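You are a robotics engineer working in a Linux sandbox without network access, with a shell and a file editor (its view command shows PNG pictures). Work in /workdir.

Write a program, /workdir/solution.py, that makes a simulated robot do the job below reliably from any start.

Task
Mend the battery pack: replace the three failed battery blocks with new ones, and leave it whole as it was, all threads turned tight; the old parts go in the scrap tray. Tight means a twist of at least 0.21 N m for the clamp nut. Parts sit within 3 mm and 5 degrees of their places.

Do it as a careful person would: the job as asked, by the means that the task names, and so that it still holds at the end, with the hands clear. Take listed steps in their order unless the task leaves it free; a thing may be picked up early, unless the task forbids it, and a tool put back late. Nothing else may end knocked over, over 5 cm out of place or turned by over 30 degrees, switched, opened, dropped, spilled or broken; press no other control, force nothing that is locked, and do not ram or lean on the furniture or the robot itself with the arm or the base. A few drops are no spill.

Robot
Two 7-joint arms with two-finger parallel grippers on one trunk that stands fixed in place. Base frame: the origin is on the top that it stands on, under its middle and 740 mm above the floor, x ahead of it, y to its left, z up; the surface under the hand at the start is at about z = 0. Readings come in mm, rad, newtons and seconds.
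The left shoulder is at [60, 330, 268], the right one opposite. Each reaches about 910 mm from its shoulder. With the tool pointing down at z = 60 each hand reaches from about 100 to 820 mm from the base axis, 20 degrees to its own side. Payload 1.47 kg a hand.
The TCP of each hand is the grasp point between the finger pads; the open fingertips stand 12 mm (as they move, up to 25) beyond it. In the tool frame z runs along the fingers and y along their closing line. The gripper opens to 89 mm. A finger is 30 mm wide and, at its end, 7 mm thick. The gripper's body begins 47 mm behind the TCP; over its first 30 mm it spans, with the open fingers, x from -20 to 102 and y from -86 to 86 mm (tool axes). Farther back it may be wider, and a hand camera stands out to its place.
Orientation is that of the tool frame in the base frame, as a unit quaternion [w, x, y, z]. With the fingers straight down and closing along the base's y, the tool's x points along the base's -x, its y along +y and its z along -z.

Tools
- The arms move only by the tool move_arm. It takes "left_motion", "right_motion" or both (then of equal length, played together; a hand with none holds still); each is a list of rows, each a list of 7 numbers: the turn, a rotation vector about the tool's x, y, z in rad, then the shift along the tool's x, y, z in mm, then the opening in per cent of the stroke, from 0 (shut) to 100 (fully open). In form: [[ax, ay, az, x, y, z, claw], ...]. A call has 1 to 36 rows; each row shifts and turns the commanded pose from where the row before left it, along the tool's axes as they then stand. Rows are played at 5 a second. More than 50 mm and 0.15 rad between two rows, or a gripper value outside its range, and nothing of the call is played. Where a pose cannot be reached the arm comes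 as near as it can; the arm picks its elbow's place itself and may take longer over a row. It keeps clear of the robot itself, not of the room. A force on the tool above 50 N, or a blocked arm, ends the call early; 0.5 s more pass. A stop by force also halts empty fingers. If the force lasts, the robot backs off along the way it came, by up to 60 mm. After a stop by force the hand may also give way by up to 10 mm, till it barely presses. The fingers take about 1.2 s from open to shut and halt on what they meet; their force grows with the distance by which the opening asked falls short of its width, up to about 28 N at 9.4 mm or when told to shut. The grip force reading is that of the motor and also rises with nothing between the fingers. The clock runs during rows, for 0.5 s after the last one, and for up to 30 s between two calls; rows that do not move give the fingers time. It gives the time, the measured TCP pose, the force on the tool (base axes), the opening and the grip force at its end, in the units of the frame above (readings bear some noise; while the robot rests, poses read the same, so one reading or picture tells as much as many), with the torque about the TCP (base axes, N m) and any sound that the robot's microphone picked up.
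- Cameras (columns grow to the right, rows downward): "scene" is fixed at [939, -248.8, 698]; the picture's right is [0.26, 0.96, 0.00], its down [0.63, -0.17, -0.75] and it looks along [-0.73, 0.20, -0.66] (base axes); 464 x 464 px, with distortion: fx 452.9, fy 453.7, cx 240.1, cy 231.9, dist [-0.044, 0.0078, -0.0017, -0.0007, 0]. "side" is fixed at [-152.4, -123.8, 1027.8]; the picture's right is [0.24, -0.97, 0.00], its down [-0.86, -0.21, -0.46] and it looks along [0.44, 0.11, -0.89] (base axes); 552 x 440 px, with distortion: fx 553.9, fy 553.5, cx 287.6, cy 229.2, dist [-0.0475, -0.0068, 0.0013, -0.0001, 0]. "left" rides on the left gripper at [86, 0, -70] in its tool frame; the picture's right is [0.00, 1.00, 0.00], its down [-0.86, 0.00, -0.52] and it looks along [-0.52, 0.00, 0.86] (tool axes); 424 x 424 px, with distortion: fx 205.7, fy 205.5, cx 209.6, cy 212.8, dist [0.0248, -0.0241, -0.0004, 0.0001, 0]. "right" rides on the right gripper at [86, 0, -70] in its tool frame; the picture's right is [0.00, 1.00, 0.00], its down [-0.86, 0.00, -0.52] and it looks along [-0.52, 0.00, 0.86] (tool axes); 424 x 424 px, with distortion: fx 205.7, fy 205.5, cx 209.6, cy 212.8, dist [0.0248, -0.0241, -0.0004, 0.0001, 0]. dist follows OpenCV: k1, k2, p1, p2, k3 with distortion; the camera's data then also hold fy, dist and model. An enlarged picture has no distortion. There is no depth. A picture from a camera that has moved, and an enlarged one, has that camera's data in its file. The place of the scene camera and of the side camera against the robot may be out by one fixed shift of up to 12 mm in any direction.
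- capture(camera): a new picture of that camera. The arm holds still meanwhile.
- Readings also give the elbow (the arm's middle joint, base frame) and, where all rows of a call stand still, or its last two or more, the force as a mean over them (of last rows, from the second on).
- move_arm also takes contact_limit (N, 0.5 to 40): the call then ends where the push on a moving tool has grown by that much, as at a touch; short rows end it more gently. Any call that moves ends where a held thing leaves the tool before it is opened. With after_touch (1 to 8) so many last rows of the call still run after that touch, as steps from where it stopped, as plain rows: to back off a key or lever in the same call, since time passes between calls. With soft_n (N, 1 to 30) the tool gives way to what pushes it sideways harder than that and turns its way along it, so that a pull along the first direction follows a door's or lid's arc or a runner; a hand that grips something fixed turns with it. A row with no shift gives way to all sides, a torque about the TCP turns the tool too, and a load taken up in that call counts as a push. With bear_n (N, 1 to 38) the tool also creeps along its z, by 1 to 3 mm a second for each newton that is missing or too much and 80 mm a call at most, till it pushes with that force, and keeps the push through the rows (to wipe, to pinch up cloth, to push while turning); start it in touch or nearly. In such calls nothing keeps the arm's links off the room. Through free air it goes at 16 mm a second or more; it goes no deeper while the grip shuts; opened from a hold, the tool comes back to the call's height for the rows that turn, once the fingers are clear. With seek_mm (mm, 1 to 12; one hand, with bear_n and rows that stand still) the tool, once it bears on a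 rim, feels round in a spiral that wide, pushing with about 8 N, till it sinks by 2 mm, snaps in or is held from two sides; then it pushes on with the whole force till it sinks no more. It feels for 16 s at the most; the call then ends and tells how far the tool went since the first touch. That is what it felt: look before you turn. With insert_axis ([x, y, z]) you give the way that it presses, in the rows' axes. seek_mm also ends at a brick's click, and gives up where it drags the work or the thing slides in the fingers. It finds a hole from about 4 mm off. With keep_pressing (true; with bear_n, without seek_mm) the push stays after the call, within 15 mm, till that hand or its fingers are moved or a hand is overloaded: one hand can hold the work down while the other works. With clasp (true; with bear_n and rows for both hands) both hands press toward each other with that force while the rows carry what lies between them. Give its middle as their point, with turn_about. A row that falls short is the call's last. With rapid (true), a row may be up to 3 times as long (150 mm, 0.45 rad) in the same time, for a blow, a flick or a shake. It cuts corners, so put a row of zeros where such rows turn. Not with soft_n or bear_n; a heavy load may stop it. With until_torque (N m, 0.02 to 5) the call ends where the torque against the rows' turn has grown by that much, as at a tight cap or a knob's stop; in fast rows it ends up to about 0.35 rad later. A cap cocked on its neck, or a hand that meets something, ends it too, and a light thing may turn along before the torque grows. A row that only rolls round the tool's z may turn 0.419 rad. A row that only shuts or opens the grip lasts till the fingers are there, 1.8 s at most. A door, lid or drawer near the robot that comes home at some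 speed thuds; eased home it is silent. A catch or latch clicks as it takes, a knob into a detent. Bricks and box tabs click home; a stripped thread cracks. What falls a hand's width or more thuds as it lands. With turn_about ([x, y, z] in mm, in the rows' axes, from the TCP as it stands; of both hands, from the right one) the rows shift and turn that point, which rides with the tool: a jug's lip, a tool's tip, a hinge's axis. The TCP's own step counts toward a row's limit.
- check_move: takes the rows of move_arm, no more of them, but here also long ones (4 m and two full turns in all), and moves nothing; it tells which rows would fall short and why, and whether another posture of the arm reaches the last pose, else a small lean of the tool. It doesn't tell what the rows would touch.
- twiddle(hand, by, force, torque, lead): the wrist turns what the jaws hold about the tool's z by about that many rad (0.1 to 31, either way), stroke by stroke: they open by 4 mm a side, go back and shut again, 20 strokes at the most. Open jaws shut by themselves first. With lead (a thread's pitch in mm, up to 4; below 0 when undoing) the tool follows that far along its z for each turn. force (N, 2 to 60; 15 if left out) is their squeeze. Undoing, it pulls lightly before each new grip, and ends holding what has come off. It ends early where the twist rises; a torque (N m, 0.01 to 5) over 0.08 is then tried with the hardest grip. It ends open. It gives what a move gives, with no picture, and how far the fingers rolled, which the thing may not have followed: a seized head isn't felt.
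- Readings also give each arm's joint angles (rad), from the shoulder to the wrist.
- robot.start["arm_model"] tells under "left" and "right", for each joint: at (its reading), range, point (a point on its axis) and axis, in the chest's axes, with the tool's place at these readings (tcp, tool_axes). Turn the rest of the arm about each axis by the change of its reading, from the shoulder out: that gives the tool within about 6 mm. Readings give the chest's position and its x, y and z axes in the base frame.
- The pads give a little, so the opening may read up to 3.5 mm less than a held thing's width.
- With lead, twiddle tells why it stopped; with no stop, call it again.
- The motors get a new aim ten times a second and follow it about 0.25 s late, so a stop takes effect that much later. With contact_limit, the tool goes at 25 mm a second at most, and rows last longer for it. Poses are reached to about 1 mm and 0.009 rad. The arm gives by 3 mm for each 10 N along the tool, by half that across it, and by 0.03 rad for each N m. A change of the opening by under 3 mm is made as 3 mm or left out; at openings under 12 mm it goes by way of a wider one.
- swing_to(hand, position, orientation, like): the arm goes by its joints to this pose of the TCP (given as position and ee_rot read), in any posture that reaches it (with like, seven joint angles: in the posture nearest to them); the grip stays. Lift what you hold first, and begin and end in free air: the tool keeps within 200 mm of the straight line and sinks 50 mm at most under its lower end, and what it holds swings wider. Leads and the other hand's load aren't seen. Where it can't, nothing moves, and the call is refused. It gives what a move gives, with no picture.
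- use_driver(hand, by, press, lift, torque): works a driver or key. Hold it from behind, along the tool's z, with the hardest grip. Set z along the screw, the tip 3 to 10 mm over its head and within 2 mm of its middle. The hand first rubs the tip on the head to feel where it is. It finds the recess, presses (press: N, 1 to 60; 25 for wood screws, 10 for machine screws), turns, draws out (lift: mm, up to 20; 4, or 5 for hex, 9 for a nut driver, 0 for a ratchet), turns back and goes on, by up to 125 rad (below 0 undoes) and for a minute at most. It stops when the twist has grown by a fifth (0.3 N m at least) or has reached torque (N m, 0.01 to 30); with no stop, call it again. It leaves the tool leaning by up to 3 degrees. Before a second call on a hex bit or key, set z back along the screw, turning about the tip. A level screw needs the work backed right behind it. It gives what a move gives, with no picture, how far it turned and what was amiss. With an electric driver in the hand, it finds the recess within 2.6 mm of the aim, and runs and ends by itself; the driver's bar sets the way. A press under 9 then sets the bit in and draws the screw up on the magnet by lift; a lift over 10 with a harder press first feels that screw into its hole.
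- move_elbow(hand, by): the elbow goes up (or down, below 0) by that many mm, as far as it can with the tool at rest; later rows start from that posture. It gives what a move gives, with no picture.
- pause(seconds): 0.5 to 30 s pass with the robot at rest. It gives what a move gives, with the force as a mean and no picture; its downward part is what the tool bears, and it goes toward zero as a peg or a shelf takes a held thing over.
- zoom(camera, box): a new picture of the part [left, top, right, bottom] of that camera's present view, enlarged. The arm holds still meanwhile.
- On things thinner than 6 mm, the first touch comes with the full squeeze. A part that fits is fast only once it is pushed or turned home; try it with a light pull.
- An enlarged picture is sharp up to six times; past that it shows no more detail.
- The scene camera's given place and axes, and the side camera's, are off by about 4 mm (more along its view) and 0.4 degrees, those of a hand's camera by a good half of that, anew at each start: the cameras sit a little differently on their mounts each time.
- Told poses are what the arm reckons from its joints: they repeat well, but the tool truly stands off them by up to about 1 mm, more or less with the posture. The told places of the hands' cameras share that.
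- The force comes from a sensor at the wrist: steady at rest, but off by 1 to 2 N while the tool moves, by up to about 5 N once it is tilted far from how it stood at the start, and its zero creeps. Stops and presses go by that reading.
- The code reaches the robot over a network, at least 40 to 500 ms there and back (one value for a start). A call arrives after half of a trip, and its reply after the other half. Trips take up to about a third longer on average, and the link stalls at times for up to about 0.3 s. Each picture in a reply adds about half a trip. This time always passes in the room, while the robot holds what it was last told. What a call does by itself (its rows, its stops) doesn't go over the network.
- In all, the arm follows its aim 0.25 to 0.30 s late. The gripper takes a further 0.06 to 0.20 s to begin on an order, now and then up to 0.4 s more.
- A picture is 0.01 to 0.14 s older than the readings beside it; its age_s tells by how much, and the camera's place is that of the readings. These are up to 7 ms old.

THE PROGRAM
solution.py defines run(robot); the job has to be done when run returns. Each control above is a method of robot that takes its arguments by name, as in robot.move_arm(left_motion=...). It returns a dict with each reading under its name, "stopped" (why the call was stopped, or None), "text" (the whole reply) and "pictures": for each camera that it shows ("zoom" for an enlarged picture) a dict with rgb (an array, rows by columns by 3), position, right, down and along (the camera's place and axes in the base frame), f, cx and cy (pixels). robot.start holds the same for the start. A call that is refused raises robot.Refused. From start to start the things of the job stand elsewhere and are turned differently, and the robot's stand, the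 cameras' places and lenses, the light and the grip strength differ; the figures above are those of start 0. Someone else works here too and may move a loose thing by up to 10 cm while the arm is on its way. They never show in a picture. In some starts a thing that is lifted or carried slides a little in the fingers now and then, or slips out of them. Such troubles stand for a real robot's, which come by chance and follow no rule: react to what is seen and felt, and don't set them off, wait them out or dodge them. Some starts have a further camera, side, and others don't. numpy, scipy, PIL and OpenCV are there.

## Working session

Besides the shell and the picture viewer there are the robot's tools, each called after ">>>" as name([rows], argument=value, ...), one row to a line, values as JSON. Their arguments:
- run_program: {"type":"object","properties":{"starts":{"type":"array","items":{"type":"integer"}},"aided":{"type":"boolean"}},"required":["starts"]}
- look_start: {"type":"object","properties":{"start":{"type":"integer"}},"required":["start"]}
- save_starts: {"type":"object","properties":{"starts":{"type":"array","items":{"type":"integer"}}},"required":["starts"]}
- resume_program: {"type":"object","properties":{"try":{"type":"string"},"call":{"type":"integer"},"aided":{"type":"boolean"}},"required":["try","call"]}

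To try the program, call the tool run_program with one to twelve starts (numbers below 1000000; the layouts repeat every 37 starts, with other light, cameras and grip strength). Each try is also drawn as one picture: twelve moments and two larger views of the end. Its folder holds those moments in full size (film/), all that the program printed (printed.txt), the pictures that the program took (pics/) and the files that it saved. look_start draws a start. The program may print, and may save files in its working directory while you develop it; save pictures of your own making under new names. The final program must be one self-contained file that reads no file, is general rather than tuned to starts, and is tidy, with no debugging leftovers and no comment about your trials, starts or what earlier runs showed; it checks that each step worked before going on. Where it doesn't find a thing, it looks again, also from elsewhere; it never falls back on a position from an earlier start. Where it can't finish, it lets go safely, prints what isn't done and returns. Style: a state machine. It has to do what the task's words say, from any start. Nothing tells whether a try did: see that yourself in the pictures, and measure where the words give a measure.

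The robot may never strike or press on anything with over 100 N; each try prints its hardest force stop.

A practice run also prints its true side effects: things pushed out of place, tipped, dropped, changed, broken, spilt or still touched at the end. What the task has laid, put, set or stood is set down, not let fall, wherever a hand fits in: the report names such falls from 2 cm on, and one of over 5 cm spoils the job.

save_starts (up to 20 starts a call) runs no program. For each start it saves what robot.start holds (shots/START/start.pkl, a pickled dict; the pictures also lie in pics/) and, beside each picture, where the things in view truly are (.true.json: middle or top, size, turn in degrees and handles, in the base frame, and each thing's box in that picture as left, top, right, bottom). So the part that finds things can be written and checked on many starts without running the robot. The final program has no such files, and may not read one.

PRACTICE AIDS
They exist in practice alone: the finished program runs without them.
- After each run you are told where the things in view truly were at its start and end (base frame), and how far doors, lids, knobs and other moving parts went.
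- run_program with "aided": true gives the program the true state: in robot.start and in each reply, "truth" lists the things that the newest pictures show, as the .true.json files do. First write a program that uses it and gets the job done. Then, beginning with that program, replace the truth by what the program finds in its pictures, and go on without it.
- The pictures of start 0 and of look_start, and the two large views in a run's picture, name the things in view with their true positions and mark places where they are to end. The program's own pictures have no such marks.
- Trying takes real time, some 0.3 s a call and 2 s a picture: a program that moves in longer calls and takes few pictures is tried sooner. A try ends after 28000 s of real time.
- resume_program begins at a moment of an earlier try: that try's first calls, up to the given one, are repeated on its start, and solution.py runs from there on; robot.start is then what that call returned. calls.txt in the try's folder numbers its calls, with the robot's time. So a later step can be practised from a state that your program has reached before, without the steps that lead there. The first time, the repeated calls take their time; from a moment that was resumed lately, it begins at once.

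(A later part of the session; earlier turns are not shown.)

```bash
cd /workdir && cat src/d_arm.py src/e_bench.py
```

```text
# ---------------------------------------------------------------- moving

SLIDE = 14.0    # how far a part may have slid down in the fingers


class Trouble(Exception):
    """A step did not go as it should."""


class Slip(Trouble):
    """A part fell out of the fingers."""


class Arm:
    """One arm with its gripper and camera. It keeps track of the commanded pose, since rows are relative to it."""

    STROKE = 88.8       # mm of opening at 100 per cent
    WRIST = 145.0       # degrees that the last joint is turned either way when screwing

    def __init__(self, robot, side):
        self.robot, self.side = robot, side
        self.sign = 1 if side == 'left' else -1
        self.readings = dict(robot.start)
        self.shoulder = np.array(robot.start['arm_model'][side]['point'][0][:2])
        self.lens = View(robot.start['pictures'][side])
        self.camera_on_tool = inv(self.pose) @ self.lens.told
        self.mount = np.eye(4)          # correction of the camera's told place
        self.pack = None                # the pack's pose as this arm reckons it
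        self.parked = False
        self.aim, self.landings = self.pose, 0
        self.opening = self.width
        self.grip = None                # the grip that it has on a part, or is about to take
        self.load, self.held = None, None   # the part in the fingers and its pose in the tool frame

    def read(self, name):
        return self.readings[f'{self.side}_{name}']

    @property
    def pose(self):
        w, x, y, z = self.read('ee_rot')
        T = np.eye(4)
        T[:3, :3] = Rotation.from_quat([x, y, z, w]).as_matrix()
        T[:3, 3] = self.read('position')
        return T

    @property
    def width(self):
        return float(self.read('width'))

    @property
    def wrist(self):
        return np.degrees(self.read('joint angles')[6])

    def polar(self, T):
        offset = T[:2, 3] - self.shoulder
        return np.linalg.norm(offset), np.degrees(np.arctan2(offset[1], offset[0]))

    def winding(self, T):
        """How far the wrist is turned from its lower stop with the tool at T; it cannot pass 0 or 360."""
        return (self.sign * (heading(T) - self.polar(T)[1]) + 5) % 360 - 5

    def upright(self, x, y, z, winding):
        """The tool pointing down at a place, with the wrist wound so far."""
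        return pose(x, y, z, self.polar(pose(x, y))[1] + self.sign * winding) @ DOWN

    def takes(self, T):
        """Whether a pose of the tool lies within the arm's range and the wrist's."""
        return within_lean(T) and 20 < self.winding(T) < 335 and 130 < self.polar(T)[0] < 720

    def hull(self):
        """Points on the hand and on what it holds, also where that may have slid to, in the tool frame."""
        points = gripper_points(round(max(self.width, self.opening)))
        if self.load is None:
            return points
        load = apply(self.held, self.load.model.skin[:200, :3])
        return np.r_[points, load, load + (0, 0, SLIDE - 4)]

    # -- paths

    def line(self, target, step=40.0, start=None):
        """Poses in a straight line to a target that is turned but little."""
        start = self.aim if start is None else start
        whole = untwist(inv(start) @ target)
        count = int(max(np.linalg.norm(whole[:3]) / step, np.linalg.norm(whole[3:]) / 8) + 0.999)
        return [start @ twist(whole * k / count) for k in range(1, count + 1)]

    def sweep(self, start, end, turning):
        """Poses from start to end that keep off the shoulder and the wrist's stops.

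        The hand turns during the stretch of the way given as turning.
        """
        share = np.linspace(0, 1, 401)[:, None]
        points = start[:3, 3] + share * (end[:3, 3] - start[:3, 3])
        offsets = points[:, :2] - self.shoulder
        radius = np.linalg.norm(offsets, axis=1, keepdims=True)
        least = np.minimum(radius[0] + share * (radius[-1] - radius[0]), 260)
        points[:, :2] = self.shoulder + offsets * np.maximum(least / radius, 1)
        w0, w1 = self.wrist + 180 + wrap(self.winding(start) - self.wrist - 180), self.winding(end)
        lean0, lean1 = (untwist(inv(pose(yaw=heading(T)) @ DOWN) @ T)[3:] for T in (start, end))
        turn = ramp(share, *turning)
        bearing = np.degrees(np.unwrap(np.arctan2(offsets[:, 1], offsets[:, 0])))[:, None]
        path = np.c_[points, bearing + self.sign * (w0 + turn * (w1 - w0)), lean0 + turn * (lean1 - lean0)]
        steps = np.diff(path, axis=0)
        effort = np.maximum(np.linalg.norm(steps[:, :3], axis=1) / 42, np.linalg.norm(steps[:, 3:], axis=1) / 8)
        effort = np.r_[0, np.cumsum(effort + 1e-9)]
        marks = np.linspace(0, effort[-1], int(effort[-1]) + 2)[1:]
        return [pose(*p[:4]) @ DOWN @ twist([0, 0, 0, *p[4:]])
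                for p in np.transpose([np.interp(marks, effort, column) for column in path.T])]

    def progress(self, poses):
        """The pose on a path that is nearest to the measured one: there a stop leaves the commanded pose."""
        nearest = []
        for a, b in zip(poses, poses[1:]):
            row, done = untwist(inv(a) @ b), untwist(inv(a) @ self.pose)
            part = row * np.clip(row @ done / (row @ row + 1e-9), -1, 1)
            nearest.append((np.linalg.norm(done - part), a @ twist(part)))
        return min(nearest, key=lambda pair: pair[0])[1]

    def rows(self, poses, start=None):
        claw = min(100.0, 100 * self.opening / self.STROKE)
        steps = [untwist(inv(a) @ b) for a, b in zip([self.aim if start is None else start] + poses, poses)]
        return [[round(float(v), 6) for v in (*np.radians(s[3:]), *s[:3], claw)] for s in steps]

    def reaches(self, poses):
        """Whether the arm can follow these poses from where it is."""
        stride = len(poses) // 36 + 1
        rows = self.rows(poses[(len(poses) - 1) % stride::stride])
        return 'fall short' not in self.robot.check_move(**{self.side + '_motion': rows})['text']

    # -- motions

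    def play(self, poses, **options):
        """Moves through the poses. Tells whether a limit among the options ended the move early."""
        for first in range(0, len(poses), 36):
            chunk = poses[first:first + 36]
            reply = self.robot.move_arm(**{self.side + '_motion': self.rows(chunk)}, **options)
            self.readings, self.parked = reply, False
            short = 'out of reach' in reply['text'] or reply['stopped'] and not options
            if short:
                self.aim, self.landings = self.pose, 0
            else:
                self.aim = self.progress([self.aim] + chunk) if reply['stopped'] else chunk[-1]
            if self.load is not None and (self.width < 6 or 'left the tool' in reply['text']):
                part = self.unload('astray')
                part.lost, self.aim, self.landings = True, self.pose, 0
                raise Slip(f'the {part.name} slipped out of the fingers')
            if short:
                raise Trouble(f'the {self.side} arm did not get there')
            if reply['stopped']:
                return True
        return False

    def fly(self, poses):
        """Moves through free air, where the measured pose tells how well the commanded one is known."""
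        if poses:
            self.play(poses)
            self.landings += 1
            error = untwist(inv(self.aim) @ self.pose)
            self.aim = self.aim @ twist(error / (1 if abs(error).max() > 2.5 else min(self.landings, 6)))

    def feel(self, target, limit, step=8.0):
        """Moves in a line until the push grows by limit N; tells whether it did."""
        return self.play(self.line(target, step), contact_limit=limit)

    def bear(self, poses, force):
        """Moves through the poses while it pushes along the tool with a force."""
        self.play(poses, bear_n=force)
        self.aim, self.landings = self.pose, 0

    def unload(self, place):
        part, self.load = self.load, None
        part.place, part.pose = place, self.pose @ self.held
        return part

    def heard(self, sound):
        return any(sound in line for line in self.readings['text'].splitlines() if 'heard' in line)

    def set_fingers(self, opening):
        self.opening = opening
        self.play([self.aim])

    def room(self, way):
        """Degrees that the wrist can still turn clockwise (way 1) or back (way -1), as seen from above."""
        return self.WRIST + self.sign * way * self.wrist

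    def spin(self, start, axis, angle, lead=0.0, step=23.5, **options):
        """Turns clockwise from a pose about an upright axis, sinking by lead a turn.

        Gives the angle turned, and whether a limit ended the turn.
        """
        wrist, pivot = self.wrist, pose(*axis)
        poses = [pivot @ pose(z=-lead * a / 360, yaw=-a) @ inv(pivot) @ start
                 for a in np.linspace(0, angle, int(abs(angle) / step) + 2)]
        stopped = self.play(self.line(start, 5) + poses[1:], **options)
        rough = self.sign * (wrist - self.wrist)
        return rough + wrap(heading(start) - heading(self.pose) - rough), stopped

    # -- pictures

    def look(self, focus=None):
        """A picture from the hand's camera, enlarged round the points of focus if there are any."""
        height, width = self.lens.open.shape
        side = width
        if focus is not None:
            pixels = self.lens.project(focus, self.pose @ self.camera_on_tool @ self.mount)[0]
            low, high = pixels.min(0).clip(0, width), pixels.max(0).clip(0, width)
            side = int(max((high - low).max() * 1.1 + 24, width / 5.5))
        if side < 0.85 * width:
            left, top = (int(v) for v in ((low + high - side) / 2).clip(0, (width - side, height - side)))
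            picture = self.robot.zoom(camera=self.side, box=[left, top, left + side, top + side])['pictures']['zoom']
        else:
            picture = self.robot.capture(camera=self.side)['pictures'][self.side]
        cover = gripper_solids(self.width)
        if self.load is not None:
            load = apply(self.held, self.load.model.corners * (1.03, 1.15, 1))
            cover.append(np.r_[load, load + (0, 0, SLIDE - 4)])
        return View(picture, self.mount, [apply(self.pose, solid) for solid in cover])


# ---------------------------------------------------------------- the bench

SAFE_HEIGHT = 80.0      # above whatever may stand on the table unseen


class Part:
    """A thing on the bench. Its place is 'pack', 'table', 'tray', 'hand' or, if it lies any other way, 'astray'."""

    def __init__(self, name, model, home=None):
        self.name, self.model = name, model
        self.place, self.pose = None, None
        self.lost = True        # it has to be looked for
        self.home = home        # where it belongs, in the pack's frame
        self.arm = None         # the arm that takes it off the pack
        self.spot = None        # room on the table that is kept for it
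        self.fast = True        # turned tight
        self.failures = []      # grips that did not work


def gap(points, things):
    """How far each point is from the nearest of some things, given as (model, pose); below 0 inside."""
    gaps = np.full(points.shape[:-1], 150.0)
    for model, T in things:
        local = apply(inv(T), points)
        apart = outside(abs(local - model.centre) - model.half)
        near = apart < np.minimum(gaps, 20)
        apart[near] = model.gap(local[near])
        gaps = np.minimum(gaps, apart)
    return gaps


def clearance(tool, points, things):
    """The least gap that points on the tool have on its way in to a pose."""
    return gap(np.array([apply(backed(tool, way), points) for way in (0, 12, 30, 60, 110)]), things).min()


def best_opening(tool, width, things):
    """The opening that leaves the fingers most room round a part that is among the things, as (room, opening)."""
    openings = [round(width + extra, 1) for extra in (3.4, 6, 11, 20)]
    return max(((min(clearance(tool, gripper_points(opening), things), 9), opening) for opening in openings),
               key=lambda choice: choice[0])


def alike(a, b, distance, angle):
    between = untwist(inv(a) @ b)
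    return np.linalg.norm(between[:3]) < distance and np.linalg.norm(between[3:]) < angle


class Bench:
    """What stands on the table, for keeping clear of it and for finding room and grips."""

    CELL = 5.0

    def __init__(self, parts, arms):
        self.parts = parts
        self.fixtures = [(COLUMN, pose(*at)) for at in ((0, 0), *(arm.shoulder for arm in arms))]
        self.floor = grid((350, 0), (350, 650), self.CELL, 0)
        self.bare = np.zeros(self.floor.shape[:2])      # distance to anything that is not table top
        self.top = np.array([[0, -650], [700, 650]])    # limits of the table top

    def chart(self, views, pack):
        """Maps the table top, and the leaflet that leans behind the pack."""
        maps = mosaic(views, ('table', 'white'), self.floor)[0]
        table = cv2.blur(maps['table'], (3, 3)) > 0.5
        self.bare = self.CELL * distance_transform_edt(np.pad(table, 1))[1:-1, 1:-1]
        inner = self.floor[self.bare > 20, :2]
        self.top = np.array([inner.min(0) - 15, inner.max(0) + 15])
        paper = self.floor[cv2.morphologyEx(np.uint8(maps['white'] > 0.5), cv2.MORPH_OPEN, np.ones((3, 7))) > 0]
        paper = paper[(paper[:, 0] > pack[0, 3] + 75) & (abs(paper[:, 1] - pack[1, 3]) < 400)]
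        feet = []
        for yaw in range(-30, 31) if len(paper) else ():
            x, y, _ = apply(pose(yaw=-yaw), paper).T
            foot = y[x < x.min() + 10]
            feet.append((len(foot), pose(yaw=yaw) @ pose(x.min(), (foot.min() + foot.max()) / 2, pitch=22)))
        if feet:
            self.fixtures.append((LEAFLET, max(feet, key=lambda foot: foot[0])[1] @ pose(LEAFLET.half[0], 0, -80)))

    def things(self, *skip):
        """The model and pose of all that is known, but for the parts and places to skip."""
        return self.fixtures + [(part.model, part.pose) for part in self.parts
                                if not part.lost and part not in skip and part.place not in (*skip, 'hand')]

    def grasps(self, part, T, arms, rank):
        """Ways to take a part that lies at T, the best first, as (arm, grip, opening); rank prices an arm and grip."""
        things = self.things(part) + [(part.model, T)]

        def priced(grips):
            for (number, grip), arm in product(enumerate(grips), arms):
                tool = T @ grip.pose
                if tool[2, 2] < -0.5 and arm.takes(tool):
                    failed = sum(alike(grip.pose, other.pose, 12, 25) for other in part.failures)
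                    cost = (rank(arm, grip) + grip.cost + 60 * failed + abs(arm.polar(tool)[0] - 420) / 30
                            + 15 * (1 + tool[2, 2]) + abs(arm.winding(tool) - arm.winding(arm.aim)) / 60)
                    yield cost, (grip.cost, number, arm.side), arm, grip, None

        queue = [(45, (), None, None, None), *priced(part.model.usual_grips)]
        heapify(queue)
        while queue:
            cost, key, arm, grip, opening = heappop(queue)
            if arm is None:
                for entry in priced(part.model.other_grips):
                    heappush(queue, (entry[0] + cost, *entry[1:]))
            elif opening is not None:
                yield arm, grip, opening
            else:
                tool = T @ grip.pose
                points = apply(tool, gripper_points(round(grip.width + 3.4, 1)))
                if points[:, 2].min() > 1.5 and gap(points, things).min() > -0.8:
                    room, opening = best_opening(tool, grip.width, things)
                    low = apply(tool, gripper_points(opening))[:, 2].min()
                    if room > -0.8 and low > 1.5:
                        heappush(queue, (cost + 60 / (room + 1.2) + 10 / low, key, arm, grip, opening))

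    def free_spots(self, arm, part, rest, grip, tray=None):
        """Poses in which an arm can lay a part on the bare table or in the tray, as (cost, pose), the best first."""
        things = self.things(part)
        kept = [(other.model, other.spot) for other in self.parts if other is not part and other.spot is not None]
        frame, floor, bare, others = np.eye(4), self.floor, self.bare, things + kept
        if tray:
            frame, floor = raised(tray.pose, TRAY_FLOOR), grid((0, 0), TRAY.half[:2], self.CELL, 0)
            bare, others = (TRAY.half - 4 - abs(floor))[..., :2].min(-1), self.things(part, tray)
        places = apply(frame, floor)
        room = np.float32(np.min([bare, *(gap(places + (0, 0, z), others) for z in (8, 45))], 0))
        x, y = np.moveaxis(places[..., :2] - arm.shoulder, -1, 0)
        radius, half = np.hypot(x, y), abs(apply(rest, part.model.corners)).max(0)[:2]
        offsets, spots = grid((0, 0), (half.max() + 10,) * 2, self.CELL, 0), {}
        leaning = 1 + (rest @ grip)[2, 2]
        for yaw in range(0, 360, 90 if tray else 15):
            margin = cv2.erode(room, np.uint8((abs(offsets @ pose(yaw=yaw)[:3, :3])[..., :2] <= half + 1).all(-1)))
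            winding = arm.sign * (heading(frame @ pose(yaw=yaw) @ rest @ grip) - np.degrees(np.arctan2(y, x))) % 360
            cost = (np.linalg.norm(places - part.pose[:3, 3], axis=-1) / 20 + abs(radius - 410) * (0.05 + leaning)
                    + abs(winding - arm.winding(part.pose @ grip)) / 30
                    - (np.linalg.norm(floor, axis=-1) / 2 if tray else np.minimum(margin, 50)))
            usable = (margin > 12) & (radius > (160 if tray else 235)) & (radius < 600) & (abs(winding - 180) < 140)
            for i, j in sorted(np.argwhere(usable), key=lambda at: -cost[at[0], at[1]]):
                spots[yaw, i // 12, j // 12] = cost[i, j], *floor[i, j], yaw
        hand = gripper_points(round(part.model.width + 11))
        hull = np.r_[hand, apply(inv(grip), part.model.skin[:200, :3])]
        for cost, *spot in sorted(spots.values()):
            T = frame @ pose(*spot) @ rest
            if clearance(T @ grip, hull, others) > 10 and (not tray or clearance(T @ grip, hand, things) > 1):
                yield cost, T

    def hover(self, arm, T):
        """The nearest pose back from T at which the hand can move sideways."""
        ways, hull = np.arange(0, 200, 6.0), arm.hull()
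        points = np.array([apply(backed(T, way), hull) for way in ways])
        gaps = gap(points, self.things()).min(1)
        blocked = (gaps < min(12, gaps[-1] - 1)) | (points[..., 2].min(1) < SAFE_HEIGHT)
        return backed(T, ways[blocked].max(initial=-6) + 6)

    def route(self, arm, target):
        """Poses to a target in free air: up as far as needed, across, and down."""
        hull, things, ends = arm.hull(), self.things(), (arm.aim, target)
        margin = min(8, *(gap(apply(T, hull), things).min() - 1 for T in ends))
        lowest = max(max(T[2, 3], SAFE_HEIGHT + T[2, 3] - apply(T, hull)[:, 2].min()) for T in ends)
        for height, turning in product(np.arange(lowest, lowest + 330, 20), ((0, 1), (0, 0.4), (0.6, 1))):
            start, end = (raised(T, height - T[2, 3]) for T in ends)
            way = arm.sweep(start, end, turning)
            points = np.array([apply(T, hull) for T in way])
            if points[..., 2].min() > SAFE_HEIGHT - 8 and gap(points, things).min() > margin:
                return arm.line(start) + way + arm.line(target, start=end)
        raise Trouble(f'there is no way for the {arm.side} arm')
```

```bash
cd /workdir && cat src/f_hands.py
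```

```text
# ---------------------------------------------------------------- handling

# How far each freedom of a pose may be off before a fit: x, y, z, roll, pitch, yaw.
STANDING, END_SEEN, LYING = (5, 5, 0.01, 0.01, 0.01, 4), (0.1, 5, 0.7, 0.01, 0.01, 2), (3, 3, 3, 3, 3, 3)
# Shifts along and across a part, and turns, that are tried in turn when it does not go in.
NUDGES = ((0, 0, 0), (1.4, 0, 0), (-1.4, 0, 0), (0, 1.4, 0), (0, -1.4, 0), (0, 0, 0.5), (0, 0, -0.5),
          (2.8, 0, 0), (-2.8, 0, 0))
GOOD_FIT = 0.45


class Hands:
    """The skills that the steps of the job are made of. One arm works at a time; the other is parked."""

    def __init__(self, robot, parts):
        self.arms = [Arm(robot, side) for side in ('left', 'right')]
        self.bench = Bench(parts, self.arms)

    # -- getting about

    def travel(self, target):
        self.arm.fly(self.bench.route(self.arm, target))

    def approach(self, T):
        self.travel(self.bench.hover(self.arm, T))

    def rise(self):
        self.arm.fly(self.arm.line(self.bench.hover(self.arm, self.arm.aim), 12))

    def park(self, arm):
        if not arm.parked:
            self.arm = arm
            self.travel(arm.upright(330, arm.sign * 500, 380, np.clip(arm.winding(arm.aim), 60, 300)))
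            arm.parked = True

    def use(self, arm):
        self.park(self.arms[arm is self.arms[0]])
        self.arm = arm

    def nearest(self, T):
        return min(self.arms, key=lambda arm: arm.polar(T)[0])

    def can_go(self, T):
        """Whether the working arm gets to a pose, coming from above."""
        above = self.bench.hover(self.arm, T)
        try:
            return self.arm.reaches(self.bench.route(self.arm, above) + self.arm.line(T, 20, above))
        except Trouble:
            return False

    def first_reachable(self, choices):
        """The first of some (arm, tool pose, opening, choice) that can be reached; that arm is then the working one."""
        missed = []
        for arm, tool, opening, choice in choices:
            if len(missed) > 24:
                break
            if not any(other is arm and alike(T, tool, 70, 14) for other, T in missed):
                self.use(arm)
                arm.opening = opening
                if self.can_go(tool):
                    return choice
                missed.append((arm, tool))
        return None

    def advance(self, target, slack, overshoot=0.0):
        """Goes in to a pose from above, feeling its way; tells whether it came within slack mm of it."""
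        arm, way = self.arm, (backed(target, 1) - target)[:3, 3]
        above = backed(target, (arm.aim - target)[:3, 3] @ way)
        if not alike(arm.aim, above, 0.15, 0.1):
            arm.fly(arm.line(above))
        for limit in (4, 9):
            arm.feel(backed(target, -overshoot), limit)
            if (arm.pose - target)[:3, 3] @ way < slack:
                return True
        return False

    # -- looking

    def look(self, focus, *skip):
        return self.arm.look(focus).expect(self.bench.things(*skip), self.bench.top)

    def orbit(self, centre, height, aside, focus, turn):
        """Views from all round a place, as far as the arm gets there."""
        arm, views = self.arm, []
        windings = np.array([30, 120, 210, 300]) + turn % 30
        for winding in windings[::-1 if arm.winding(arm.aim) > 180 else 1]:
            x, y = apply(arm.upright(*centre, 0, winding), (aside, 0, 0))[:2]
            offset = np.array([max(x, 210), y]) - arm.shoulder
            x, y = arm.shoulder + offset * np.clip(np.linalg.norm(offset), 270, 600) / np.linalg.norm(offset)
            tool = self.bench.hover(arm, arm.upright(x, y, height, winding))
            if self.can_go(tool):
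                self.travel(tool)
                views.append(self.look(focus))
        return views

    def sight(self, part, spread=STANDING):
        """Looks at a part where it is thought to be and refines its pose; tells whether it is there."""
        model, views = part.model, [self.look(apply(part.pose, part.model.corners * 1.1), part)]
        nearby = refine(views, model, np.array([part.pose] * 4), ((4, 600, 8, 8), (2, 2000, 8, 2)), True)[0]
        for T in (part.pose, nearby) if part.place != 'astray' else ():
            T, _, quality = fit(views, model, T, spread)
            if quality > GOOD_FIT:
                part.pose = levelled(T, part.pose[2, 3])
                return True
        here, there = (weigh(views, model.skin, T[None])[0][0] for T in (part.pose, nearby))
        part.lost = likeness(views, model, part.pose)[0] < 0.5 or here < 0.75 * there
        return not part.lost

    # -- taking

    def close_in(self, part):
        """Brings the open fingers round a part, looking on the way; tells whether it stayed where it was."""
        grip, length = self.arm.grip, part.model.half[0]
        long = length > 100 and part.place != 'astray' and grip.cost == 0
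        self.approach(part.pose @ grip.pose @ pose(x=length - 90 if long else 0))   # with the near end in view
        if not self.sight(part):
            return False
        if long:
            self.approach(part.pose @ grip.pose)
        for way in (0,) if part.place == 'pack' or part.model.half[2] > 25 else (32, 0):
            if not self.advance(backed(part.pose @ grip.pose, way), 2.5):
                part.lost = part.place != 'pack'
                part.failures.append(grip)
                raise Trouble(f'the fingers do not get round the {part.name}')
            if part.place != 'pack' and not self.sight(part, END_SEEN if long else STANDING):
                self.rise()
                return False
        return True

    def reach_for(self, part, arms, rank):
        """Brings open fingers round a part. Where no grip fits, it is drawn into the open instead."""
        ways = self.bench.grasps(part, part.pose, arms, rank)
        grip = self.first_reachable((arm, part.pose @ grip.pose, opening, grip) for arm, grip, opening in ways)
        if grip is None:
            self.drag(part)
            return False
        self.arm.grip = grip
        return self.close_in(part)

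    def squeeze(self, part):
        arm = self.arm
        arm.set_fingers(0)
        if abs(arm.width - arm.grip.width) > (4 if arm.grip.cost == 0 else 7):
            part.lost = part.place != 'pack'
            part.failures.append(arm.grip)
            raise Trouble(f'the fingers did not close on the {part.name}')

    def take_up(self, part):
        """Counts the part between the fingers as held. They centre it and square it up."""
        arm = self.arm
        off = untwist(inv(arm.pose) @ part.pose @ arm.grip.pose)
        arm.load, arm.held, part.place = part, twist(off * (1, 0, 1, 0, 1, 0)) @ inv(arm.grip.pose), 'hand'

    def pick(self, part, arms, rank):
        """Takes a part up; tells whether it has it. One that lies astray may be caught, so it is lifted gently."""
        if not self.reach_for(part, arms, rank):
            return False
        arm, astray = self.arm, part.place == 'astray'
        self.squeeze(part)
        self.take_up(part)
        before = arm.aim
        if astray and arm.feel(self.bench.hover(arm, before), 18):
            arm.feel(before, 10)
            self.let_go('astray')
            part.lost = True
            part.failures.append(arm.grip)
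            raise Trouble(f'the {part.name} is caught')
        self.rise()
        part.failures = []
        return True

    def drag(self, part):
        """Draws a part toward open room, with shut fingertips pressed on it."""
        if part.place == 'pack':
            raise Trouble(f'no hand gets to the {part.name}')
        things, skin, hand = self.bench.things(part), part.model.skin[:400], gripper_points(0)
        points, middle = apply(part.pose, skin[:, :3]), apply(part.pose, part.model.centre)
        tops = points[skin[:, 3:6] @ part.pose[2, :3] > 0.7 * np.linalg.norm(skin[:, 3:6], axis=1)]
        tops = tops[np.argsort(np.linalg.norm((tops - middle)[:, :2], axis=1) - tops[:, 2])[:60:4]]
        ways = ring(0, 0, 0, 50)
        rooms = gap(points + np.multiply.outer((0.1, 0.3, 0.6, 1), ways)[:, :, None], things).min(-1)
        worth = np.minimum(rooms, 30).sum(0) + 20 * np.minimum(rooms.min(0), 0) - np.hypot(*(middle + ways - (350, 0, 0)).T[:2]) / 20

        def choices():
            for way, top, yaw, arm in product(ways[np.argsort(-worth)[:3]], tops, range(0, 360, 30), self.arms):
                tool = pose(*top, yaw) @ pose(z=fingertip(0)) @ DOWN
                end = pose(*way) @ tool
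                if all(arm.takes(T) and clearance(T, hand, things) > 1.5 for T in (tool, end)):
                    yield arm, tool, 0, (tool, end)

        choice = self.first_reachable(choices())
        if choice is None:
            raise Trouble(f'no hand gets to the {part.name}')
        arm, (tool, end) = self.arm, choice
        self.approach(tool)
        part.lost = True
        if self.advance(tool, 6, overshoot=6):
            arm.bear(arm.line(raised(end, arm.aim[2, 3] - tool[2, 3]), 4), 7)
        self.rise()

    # -- placing

    def let_go(self, place, height=None):
        """Opens the fingers as far as there is room. With a height, the part is taken to stand level there."""
        arm = self.arm
        part = arm.unload(place)
        tool = arm.aim
        if height is not None:
            part.pose = levelled(part.pose, height)
            tool = part.pose @ inv(arm.held)
        opening = best_opening(tool, arm.grip.width, self.bench.things())[1]
        sunk = 1.5 - apply(arm.aim, gripper_points(opening))[:, 2].min()
        arm.play(arm.line(raised(arm.aim, max(sunk, 0))))
        arm.set_fingers(opening)

    def bring_over(self, spots):
        """Carries the load over the first of the spots that the arm gets to, and gives that spot."""
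        arm = self.arm
        spot = self.first_reachable((arm, spot @ inv(arm.held), 0, spot) for spot in spots)
        if spot is None:
            raise Trouble(f'there is no room for the {arm.load.name}')
        self.approach(spot @ inv(arm.held))
        return spot

    def set_down(self, spot, place):
        """Lays the load on a spot that the hand is over. If it does not stand there as meant, it counts as lost."""
        arm, part = self.arm, self.arm.load
        if not self.advance(spot @ inv(arm.held), SLIDE, overshoot=6):
            self.bench.bare[np.linalg.norm(self.bench.floor - spot[:3, 3], axis=-1) < 40] = 0
            for other in self.bench.parts:
                near = other.place in ('table', 'tray', 'astray') and np.linalg.norm((other.pose - spot)[:2, 3]) < 250
                other.lost |= near
            raise Trouble(f'the {part.name} met something on its way down')
        self.let_go(*((place, spot[2, 3]) if arm.grip.cost == 0 else ('astray',)))
        self.rise()
        part.lost = part.place == 'astray' or not self.sight(part)

    def insert(self, goal, holds):
        """Brings the load down into its seat, trying round it until it goes in and holds."""
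        for nudge in NUDGES:
            tool = goal @ pose(*nudge[:2], 0, nudge[2]) @ inv(self.arm.held)
            self.approach(tool)
            if self.advance(tool, SLIDE, overshoot=5) and holds():
                return
            self.rise()
        raise Trouble(f'the {self.arm.load.name} does not go into its place')

    def snaps(self):
        """Presses the load down, harder and harder; tells whether it snapped home."""
        for force in (24, 30, 36):
            self.arm.bear([self.arm.aim] * 6, force)
            if self.arm.heard('snap'):
                return True
        return False

    def probe(self, T):
        """How far above a pose the shut fingertips meet something."""
        tool = T @ pose(z=fingertip(0)) @ DOWN
        self.arm.set_fingers(0)
        self.approach(tool)
        self.advance(tool, 2, overshoot=4)
        height = (self.arm.pose - tool)[2, 3]
        self.rise()
        return height

    # -- threads

    def stroke(self, nut, way, **options):
        """Takes a fresh grip on a nut and turns it clockwise (way 1) or back (way -1) as far as the wrist goes."""
        arm, axis = self.arm, nut.pose[:2, 3]
        if arm.opening < NUT.width:
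            arm.set_fingers(NUT.width + 9)
        start = pose(*axis, nut.pose[2, 3] + NUT.height, heading(arm.aim)) @ DOWN
        arm.spin(start, axis, -way * max(arm.room(-way), 0))
        self.squeeze(nut)
        turned, stopped = arm.spin(arm.aim, axis, way * arm.room(way), THREAD, **options)
        nut.pose = raised(nut.pose, -turned * THREAD / 360)
        return turned, stopped

    def on_thread(self):
        """Tries the nut in the fingers with a light pull; if it comes off, it stays lifted."""
        arm, before = self.arm, self.arm.aim
        if not arm.feel(raised(before, 6), 5, 1.5):
            return False
        arm.play([before])
        return True
```

```bash
cd /workdir && cat src/g_job.py
```

```text
# ---------------------------------------------------------------- the job

class State(Enum):
    SURVEY = auto()
    CALIBRATE = auto()
    READ_BLOCKS = auto()
    MAKE_ROOM = auto()
    UNDO_NUT = auto()
    LIFT_BAR = auto()
    SCRAP_BLOCK = auto()
    FIT_BLOCK = auto()
    FIT_BAR = auto()
    START_NUT = auto()
    TIGHTEN_NUT = auto()
    PUT_ASIDE = auto()
    SEARCH = auto()
    CLEAR_AWAY = auto()
    RECOVER = auto()
    FINISH = auto()


class Job(Hands):
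    """The state machine. Each state is a method of the same name; what comes next follows from where the parts are."""

    STATES, SETBACKS = 200, 25      # at the most
    TORQUE = 0.3
    VIEWPOINTS = ((240, 200, 36), (430, 330, 200), (400, 150, 120), (300, 480, 290))   # x, y to the own side, winding

    def __init__(self, robot):
        self.pack, self.tray = Part('pack', PACK, np.eye(4)), Part('scrap tray', TRAY)
        self.nuts = [Part('clamp nut', NUT, pose(0, y, NUT_SEAT)) for y in (-STUD, STUD)]
        self.clamp = Part('clamp bar', CLAMP_BAR, CLAMP_SEAT)
        self.bus_bars = [Part('red bus bar', RED_BAR, RED_SEAT), Part('black bus bar', BLACK_BAR, BLACK_SEAT)]
        self.blocks = [Part('block', NEW_BLOCK, pose(0, y, FLOOR)) for y in SLOTS]
        self.spares = [Part('new block', NEW_BLOCK) for _ in range(3)]
        self.failed, self.setbacks = [], 0
        self.parts = [self.pack, self.tray, *self.blocks, *self.spares, self.clamp, *self.bus_bars, *self.nuts]
        super().__init__(robot, self.parts)

    def steps(self):
        """The steps of the job that are still to come, in their order, each with what it works on."""
        if any(part.pose is None for part in self.parts):
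            yield State.SURVEY, None
        yield from ((State.CALIBRATE, arm) for arm in self.arms if arm.pack is None)
        if not self.failed:
            yield State.READ_BLOCKS, None
        if any(nut.arm is None for nut in self.nuts):
            yield State.MAKE_ROOM, None
        spares = [block for block in self.spares if block.place != 'pack']
        if spares:
            yield from ((State.UNDO_NUT, nut) for nut in self.nuts if nut.place == 'pack')
            yield from ((State.LIFT_BAR, bar) for bar in (self.clamp, *self.bus_bars) if bar.place == 'pack')
        yield from ((State.SCRAP_BLOCK, block) for block in self.failed if block.place != 'tray')
        yield from ((State.FIT_BLOCK, block) for block in spares)
        yield from ((State.FIT_BAR, bar) for bar in (*self.bus_bars, self.clamp) if bar.place != 'pack')
        yield from ((State.START_NUT, nut) for nut in self.nuts if nut.place != 'pack')
        yield from ((State.TIGHTEN_NUT, nut) for nut in self.nuts[::-1] if not nut.fast)

    def next_state(self):
        """A full hand, a lost part and one that lies in the way come before the next step."""
        state, subject = next(self.steps(), (State.FINISH, None))
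        if self.arm.load is not None:
            return State.PUT_ASIDE, self.arm.load
        for part in self.parts:
            if part.lost and state not in (State.SURVEY, State.CALIBRATE):
                return State.SEARCH, part
        for part in self.parts:
            if part.place == 'astray' and part is not subject:
                return State.SCRAP_BLOCK if part in self.failed else State.CLEAR_AWAY, part
        return state, subject

    def run(self, refused):
        state, subject = self.next_state()
        for _ in range(self.STATES):
            if state is State.FINISH or self.setbacks > self.SETBACKS:
                break
            try:
                getattr(self, state.name.lower())(subject)
                state, subject = self.next_state()
            except (Trouble, refused) as trouble:
                print(f'{state.name}: {trouble}')
                self.setbacks += 1
                state, subject = State.RECOVER, trouble
        self.finish(refused)

    # -- looking

    def overview(self, x, y, winding):
        views = []
        for self.arm in self.arms:
            if self.arm.load is None:
                self.arm.opening = Arm.STROKE
                self.travel(self.arm.upright(x, self.arm.sign * y, 380, winding))
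                views.append(self.look(None))
        return views

    def find(self, views, parts, place, centre, half):
        """Places parts of one kind where the views show such a thing standing that is not yet known."""
        model, missing = parts[0].model, [part for part in parts if part.pose is None]
        hits = detect(views, model, centre, half, 2.5 if model.width else 4.0, len(parts) + 6) if missing else ()
        for score, T in hits:
            if missing and score > 0.6 and gap(raised(T, 2)[None, :3, 3], self.bench.things())[0] > 0:
                part = missing.pop(0)
                part.place, part.pose, part.lost = place, T, False
        return not missing

    def survey(self, _):
        """Looks over the table with both hands, from more and more sides, until every part is found."""
        views = []
        for viewpoint in self.VIEWPOINTS:
            views += self.overview(*viewpoint)
            if self.pack.pose is None and self.find(views, [self.pack], 'pack', (350, 0), (220, 330)):
                self.seat_pack(self.pack.pose)
                self.bench.chart(views, self.pack.pose)
            if self.pack.pose is not None and all([self.find(views, [self.tray], 'tray', (340, 0), (320, 630)),
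                                                   self.find(views, self.spares, 'table', (340, 0), (320, 630))]):
                return
        raise Trouble('not everything is to be seen')

    def seat_pack(self, T):
        for part in self.parts:
            if part.home is not None:
                part.place, part.pose, part.lost = 'pack', T @ part.home, False

    def calibrate(self, arm):
        """Finds the pack and the camera's mount together, from the bus bars' signs seen with the wrist all round."""
        self.use(arm)
        arm.opening, arm.mount, views = Arm.STROKE, np.eye(4), []
        for along, height, winding in ((0, 290, 45), (-60, 210, 45), (0, 200, 130), (60, 210, 220), (0, 200, 310)):
            self.travel(arm.upright(*apply(self.pack.pose, (0, arm.sign * along, height)), winding))
            views.append(arm.look(apply(self.pack.pose, patch(0, 0, 84, 120, 220 if views else 360))))
        T = detect(views[:1], PACK, self.pack.pose[:2, 3], (24, 24), 3)[0][1]
        T, rough, _ = fit(views[:1], GAUGE, T, (5, 5, 0.01, 0.01, 0.01, 2), (6, 3, 1.5), (3, 3, 6, 0.3, 0.3, 0.3))
        for view in views:
            view.camera = view.told @ rough
        T, fine, quality = fit(views, GAUGE, T, (5, 5, 0.01, 0.15, 0.15, 2), (8, 5, 3, 1.5, 1), (3, 3, 3, 0.3, 0.3, 0.3))
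        if quality < 0.6:
            self.pack.pose = None
            raise Trouble(f'the pack is not seen well by the {arm.side} camera')
        arm.mount, arm.pack = rough @ fine, levelled(T, 0)
        self.seat_pack(arm.pack)

    def read_blocks(self, _):
        """Tells the failed blocks by their orange labels, which show between the bars."""
        arm, views = self.arm, []
        poses = np.array([block.pose for block in self.blocks])
        for winding in (310, 220, 130, 40):
            self.travel(arm.upright(*arm.pack[:2, 3], 260, winding))
            views.append(self.look(apply(arm.pack, PACK.corners)))
            orange, green = (np.divide(*weigh(views, model.skin[model.skin[:, 6] > 2], poses, False))
                             for model in (FAILED_BLOCK, NEW_BLOCK))
            if (orange > green).sum() == len(self.spares) and abs(orange - green).min() > 0.25:
                self.failed = [block for block, failed in zip(self.blocks, orange > green) if failed]
                for block, spare in zip(self.failed, self.spares):
                    block.name, block.model, spare.home = 'failed block', FAILED_BLOCK, block.home
                return
        raise Trouble('the failed blocks cannot be told')

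    def search(self, part):
        """Looks for a part round where it was, then over the whole table, and at last closely from all sides."""
        holder = part in (self.pack, self.tray)
        aboard = [other for other in self.parts if other is part or holder and other.place == part.place]
        model = joined([(other.model, inv(part.pose) @ other.pose) for other in aboard]) if holder else part.model
        centre, turn = apply(part.pose, model.centre)[:2], 13 * self.setbacks
        for other in aboard:
            other.lost = True

        def seen_at(centre, half):
            places = np.vstack([grid(centre, half, 6, z).reshape(-1, 3) for z in range(6, 125, 10)])
            T = locate(views, model, places, holder)
            match, gain = likeness(views, model, T)
            return T if match > (0.4 if holder else 0.58) and gain > 0.15 else None

        def look_round(centre, *viewpoint):
            self.use(self.arm if self.arm.load else self.nearest(pose(*centre)))
            self.arm.opening = 0 if self.arm.load else Arm.STROKE
            return self.orbit(centre, *viewpoint, turn)

        views = look_round(centre, 300, 0, None)
        T = seen_at(centre, (250, 250))
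        for viewpoint in self.VIEWPOINTS:
            if T is None:
                views += self.overview(*viewpoint)
                T = seen_at((330, 0), (330, 600))
        if T is not None:
            centre = apply(T, model.centre)[:2]
            self.check_others(views, (model, T))
            views = look_round(centre, 210, 50, apply(T, model.centre + (model.corners - model.centre) * 1.4))
            T = seen_at(centre, (model.half.max() + 20,) * 2)
        if T is None:
            raise Trouble(f'the {part.name} is nowhere to be seen')
        T = min((T @ pose(yaw=yaw) for yaw in range(0, 360, max(model.period, 180 + 180 * (part is self.pack)))),
                key=lambda T: abs(wrap(heading(T) - heading(part.pose))))
        fitted, _, quality = fit(views, model, T, STANDING if holder else LYING)
        T = fitted if quality > GOOD_FIT and tilt(T) < 45 else T
        if holder:
            self.shift(part, levelled(T, 0) @ inv(self.arm.pack if part is self.pack else part.pose))
        else:
            self.settle(part, T)

    def check_others(self, views, found):
        """Counts loose parts as lost that the views do not show where they were."""
        for part in self.parts:
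            if part.place in ('table', 'astray') and not part.lost:
                seen = weigh(views, part.model.skin, part.pose[None])[1][0] * 300 ** 2 > part.model.half[:2].prod()
                hidden = gap(apply(part.pose, part.model.corners), [found]).min() < 20
                part.lost = seen and not hidden and likeness(views, part.model, part.pose)[0] < 0.3

    def shift(self, holder, move):
        """Takes note that the pack or the tray has moved, with all that is in it."""
        corners = apply(holder.pose, holder.model.corners)
        move = move if abs(apply(move, corners) - corners).max() > 0.8 else np.eye(4)
        for part in self.parts:
            if part.place == holder.place:
                part.pose, part.lost = move @ part.pose, False
        for arm in self.arms if holder is self.pack else ():
            arm.pack = move @ arm.pack

    def settle(self, part, T):
        """Takes note of where a part was found."""
        body = apply(inv(self.tray.pose) @ T, part.model.skin[:, :3])
        in_tray = (abs(body[:, :2]) < TRAY.half[:2]).all() and body[:, 2].min() < 12
        part.pose, part.lost = T, False
        if part.place == 'pack' and alike(T, self.arm.pack @ part.home, 9 if part in self.nuts else 3, 360):
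            part.pose = levelled(T, T[2, 3] if part in self.nuts else part.home[2, 3])
        elif in_tray and part in self.failed:
            part.place = 'tray'
        elif tilt(T) < 8 and T[2, 3] < 3.5 and not in_tray and gap(T[None, :3, 3], [(PACK, self.pack.pose)])[0] > 0:
            part.place, part.pose = 'table', levelled(T, 0)
        else:
            part.place = 'astray'

    # -- taking apart

    def make_room(self, _):
        """Chooses an arm and a spot on the table for each part that has to come off, the long ones first."""
        for part in (self.clamp, *self.bus_bars, *self.nuts):
            arms = [self.nearest(part.pose)] if part.model is NUT else self.arms
            choices = [(*best, arm) for arm, grip in product(arms, part.model.usual_grips[:2])
                       if arm.takes(part.pose @ grip.pose) or part.model is NUT
                       for best in islice(self.bench.free_spots(arm, part, np.eye(4), grip.pose), 1)]
            if not choices:
                raise Trouble(f'there is no room for the {part.name}')
            _, part.spot, part.arm = min(choices, key=lambda choice: choice[0])

    @staticmethod
    def righting(part):
        """Prices a grip by how near it brings a part to standing, and an arm by whether it knows the part's seat."""
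        return lambda arm, grip: 120 * grip.rests[0][0] + 15 * (part.arm not in (None, arm))

    def undo_nut(self, nut):
        arm = nut.arm
        nut.fast = False
        if not self.reach_for(nut, [arm], lambda _, grip: 1000 * grip.cost):
            return
        nut.home = inv(arm.pack) @ levelled(nut.pose, NUT_SEAT)
        for _ in range(16):
            self.stroke(nut, -1)
            if nut.pose[2, 3] > NUT_START - THREAD and not self.on_thread():
                break
        else:
            raise Trouble('the clamp nut does not come off')
        arm.load, arm.held, nut.place = nut, inv(arm.grip.pose), 'hand'
        nut.pose = arm.pose @ arm.held
        self.rise()

    def lift_bar(self, bar):
        arm = bar.arm
        if self.reach_for(bar, [arm], lambda _, grip: 1000 * grip.cost):
            self.squeeze(bar)
            self.take_up(bar)
            bar.home = inv(arm.pack) @ levelled(arm.pose @ arm.held, bar.home[2, 3])    # as this arm feels it
            arm.play(arm.line(raised(arm.aim, 16), 4))
            self.rise()

    def clear_away(self, part):
        self.pick(part, self.arms, self.righting(part))

    def put_aside(self, part):
        """Lays the load on the table, as near to standing as the grip allows, where it can be taken again."""
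        arm = self.arm

        def promising(steps, spot):
            ways = self.bench.grasps(part, spot, [arm], self.righting(part))
            return steps % 1 or any(grip.cost == 0 or grip.rests[0][0] < steps for _, grip, _ in islice(ways, 1))

        def spots():
            for choosy, (steps, rest) in product((True, False), arm.grip.rests):
                free = (spot for _, spot in self.bench.free_spots(arm, part, rest, inv(arm.held)))
                yield from (spot for spot in islice(free, 40) if not choosy or promising(steps, spot))

        spot = self.bring_over(spots())
        part.spot = None
        self.set_down(spot, 'table')

    def scrap_block(self, block):
        arm = self.nearest(self.tray.pose)
        if not self.pick(block, self.arms, lambda other, _: 300 * (other is not arm)) or self.arm is not arm:
            return
        for _ in range(3):
            before = self.tray.pose
            spot = self.bring_over(spot for _, rest in arm.grip.rests
                                   for _, spot in self.bench.free_spots(arm, block, rest, inv(arm.held), self.tray))
            if self.sight(self.tray):
                move, self.tray.pose = self.tray.pose @ inv(before), before
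                self.shift(self.tray, move)
            else:
                self.search(self.tray)
            if alike(before, self.tray.pose, 6, 3):
                return self.set_down(spot, 'tray')
        raise Trouble('the scrap tray does not stay put')

    # -- putting together

    def fetch(self, part):
        """Takes a part up; tells whether it is held so that it can go into its seat."""
        def suits(arm, grip):
            seat = arm.pack @ part.home
            return grip.cost == 0 and (arm is part.arm if part.model is NUT else arm.takes(seat @ grip.pose))

        def rank(arm, grip):
            return self.righting(part)(arm, grip) + 40 * (not suits(arm, grip))

        return self.pick(part, self.arms, rank) and suits(self.arm, self.arm.grip)

    def fit_block(self, block):
        if self.fetch(block):
            arm = self.arm
            goal = arm.pack @ block.home
            self.insert(goal, lambda: self.advance(goal @ inv(arm.held), SLIDE, overshoot=8))
            self.let_go('pack', FLOOR)
            self.rise()
            if not self.sight(block) or not alike(block.pose, goal, 2.2, 3):
                block.place = 'astray'
                raise Trouble('the new block does not stand right in the pack')

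    def fit_bar(self, bar):
        if self.fetch(bar):
            seat = self.arm.pack @ bar.home
            self.insert(seat, (lambda: True) if bar is self.clamp else self.snaps)
            self.let_go('pack', seat[2, 3])
            self.rise()
            if bar is self.clamp and self.probe(raised(bar.pose @ self.arm.grip.pose @ DOWN, 24 - CLAMP_BAR.height)) > 3:
                bar.place, bar.lost = 'astray', True
                raise Trouble('the clamp bar does not lie flat')

    def start_nut(self, nut):
        """Sets a nut on its stud and runs it down, but not yet so far that it could tip the clamp bar."""
        def caught():
            nonlocal turned
            turned = arm.spin(raised(arm.aim, -0.5), (arm.pose @ arm.held)[:2, 3], arm.room(1), THREAD)[0]
            return self.on_thread()

        if not self.fetch(nut):
            return
        arm, turned = self.arm, 0
        stud = (arm.pack @ nut.home)[:2, 3]
        goal = arm.upright(*stud, 0, 180 + arm.sign * Arm.WRIST) @ arm.held
        self.insert(pose(*stud, NUT_START, heading(goal)), caught)
        self.let_go('pack', NUT_START - THREAD * turned / 360)
        nut.pose = pose(*stud, nut.pose[2, 3])
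        while nut.pose[2, 3] > NUT_SEAT + 1.6 * THREAD:
            if self.stroke(nut, 1, until_torque=self.TORQUE / 2)[1]:
                break
        arm.set_fingers(NUT.width + 12)
        self.rise()

    def tighten_nut(self, nut):
        """Turns a nut until, with a fresh grip, it bears the full twist and hardly moves."""
        if not self.reach_for(nut, [nut.arm], lambda _, grip: 1000 * grip.cost):
            return
        stopped, total = False, 0
        for _ in range(12):
            turned, stopped = self.stroke(nut, 1, until_torque=self.TORQUE, step=3 if stopped else 12)
            total += turned
            if stopped and turned < 20:
                break
        else:
            raise Trouble('the clamp nut does not get tight')
        self.arm.set_fingers(NUT.width + 12)
        self.rise()
        nut.fast = True
        if total > 60:      # that may have eased the other one
            self.nuts[nut is self.nuts[0]].fast = False

    # -- setbacks and the end

    def recover(self, trouble):
        """Frees the working hand. Unless a part merely slipped out, the pack may have been pushed."""
        arm = self.arm
        arm.opening = arm.width + 3.5 if arm.load is None and arm.width > 6 and arm.opening == 0 else arm.opening
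        arm.set_fingers(arm.opening)
        self.rise()
        if not isinstance(trouble, Slip) and arm.pack is not None and arm.polar(self.pack.pose)[0] < 700:
            self.pack.lost |= np.linalg.norm((arm.pose - arm.pack)[:2, 3]) < 260

    def finish(self, refused):
        for step in (lambda: self.arm.load and self.put_aside(self.arm.load), lambda: self.recover(None),
                     lambda: [self.park(arm) for arm in self.arms]):
            try:
                step()
            except (Trouble, refused) as trouble:
                print(f'FINISH: {trouble}')
        left = [f"{state.name.lower().replace('_', ' ')} ({getattr(part, 'name', 'all')})" for state, part in self.steps()]
        print('Not done: ' + ', '.join(left) if left else 'The pack is mended.')


def run(robot):
    Job(robot).run(robot.Refused)
```

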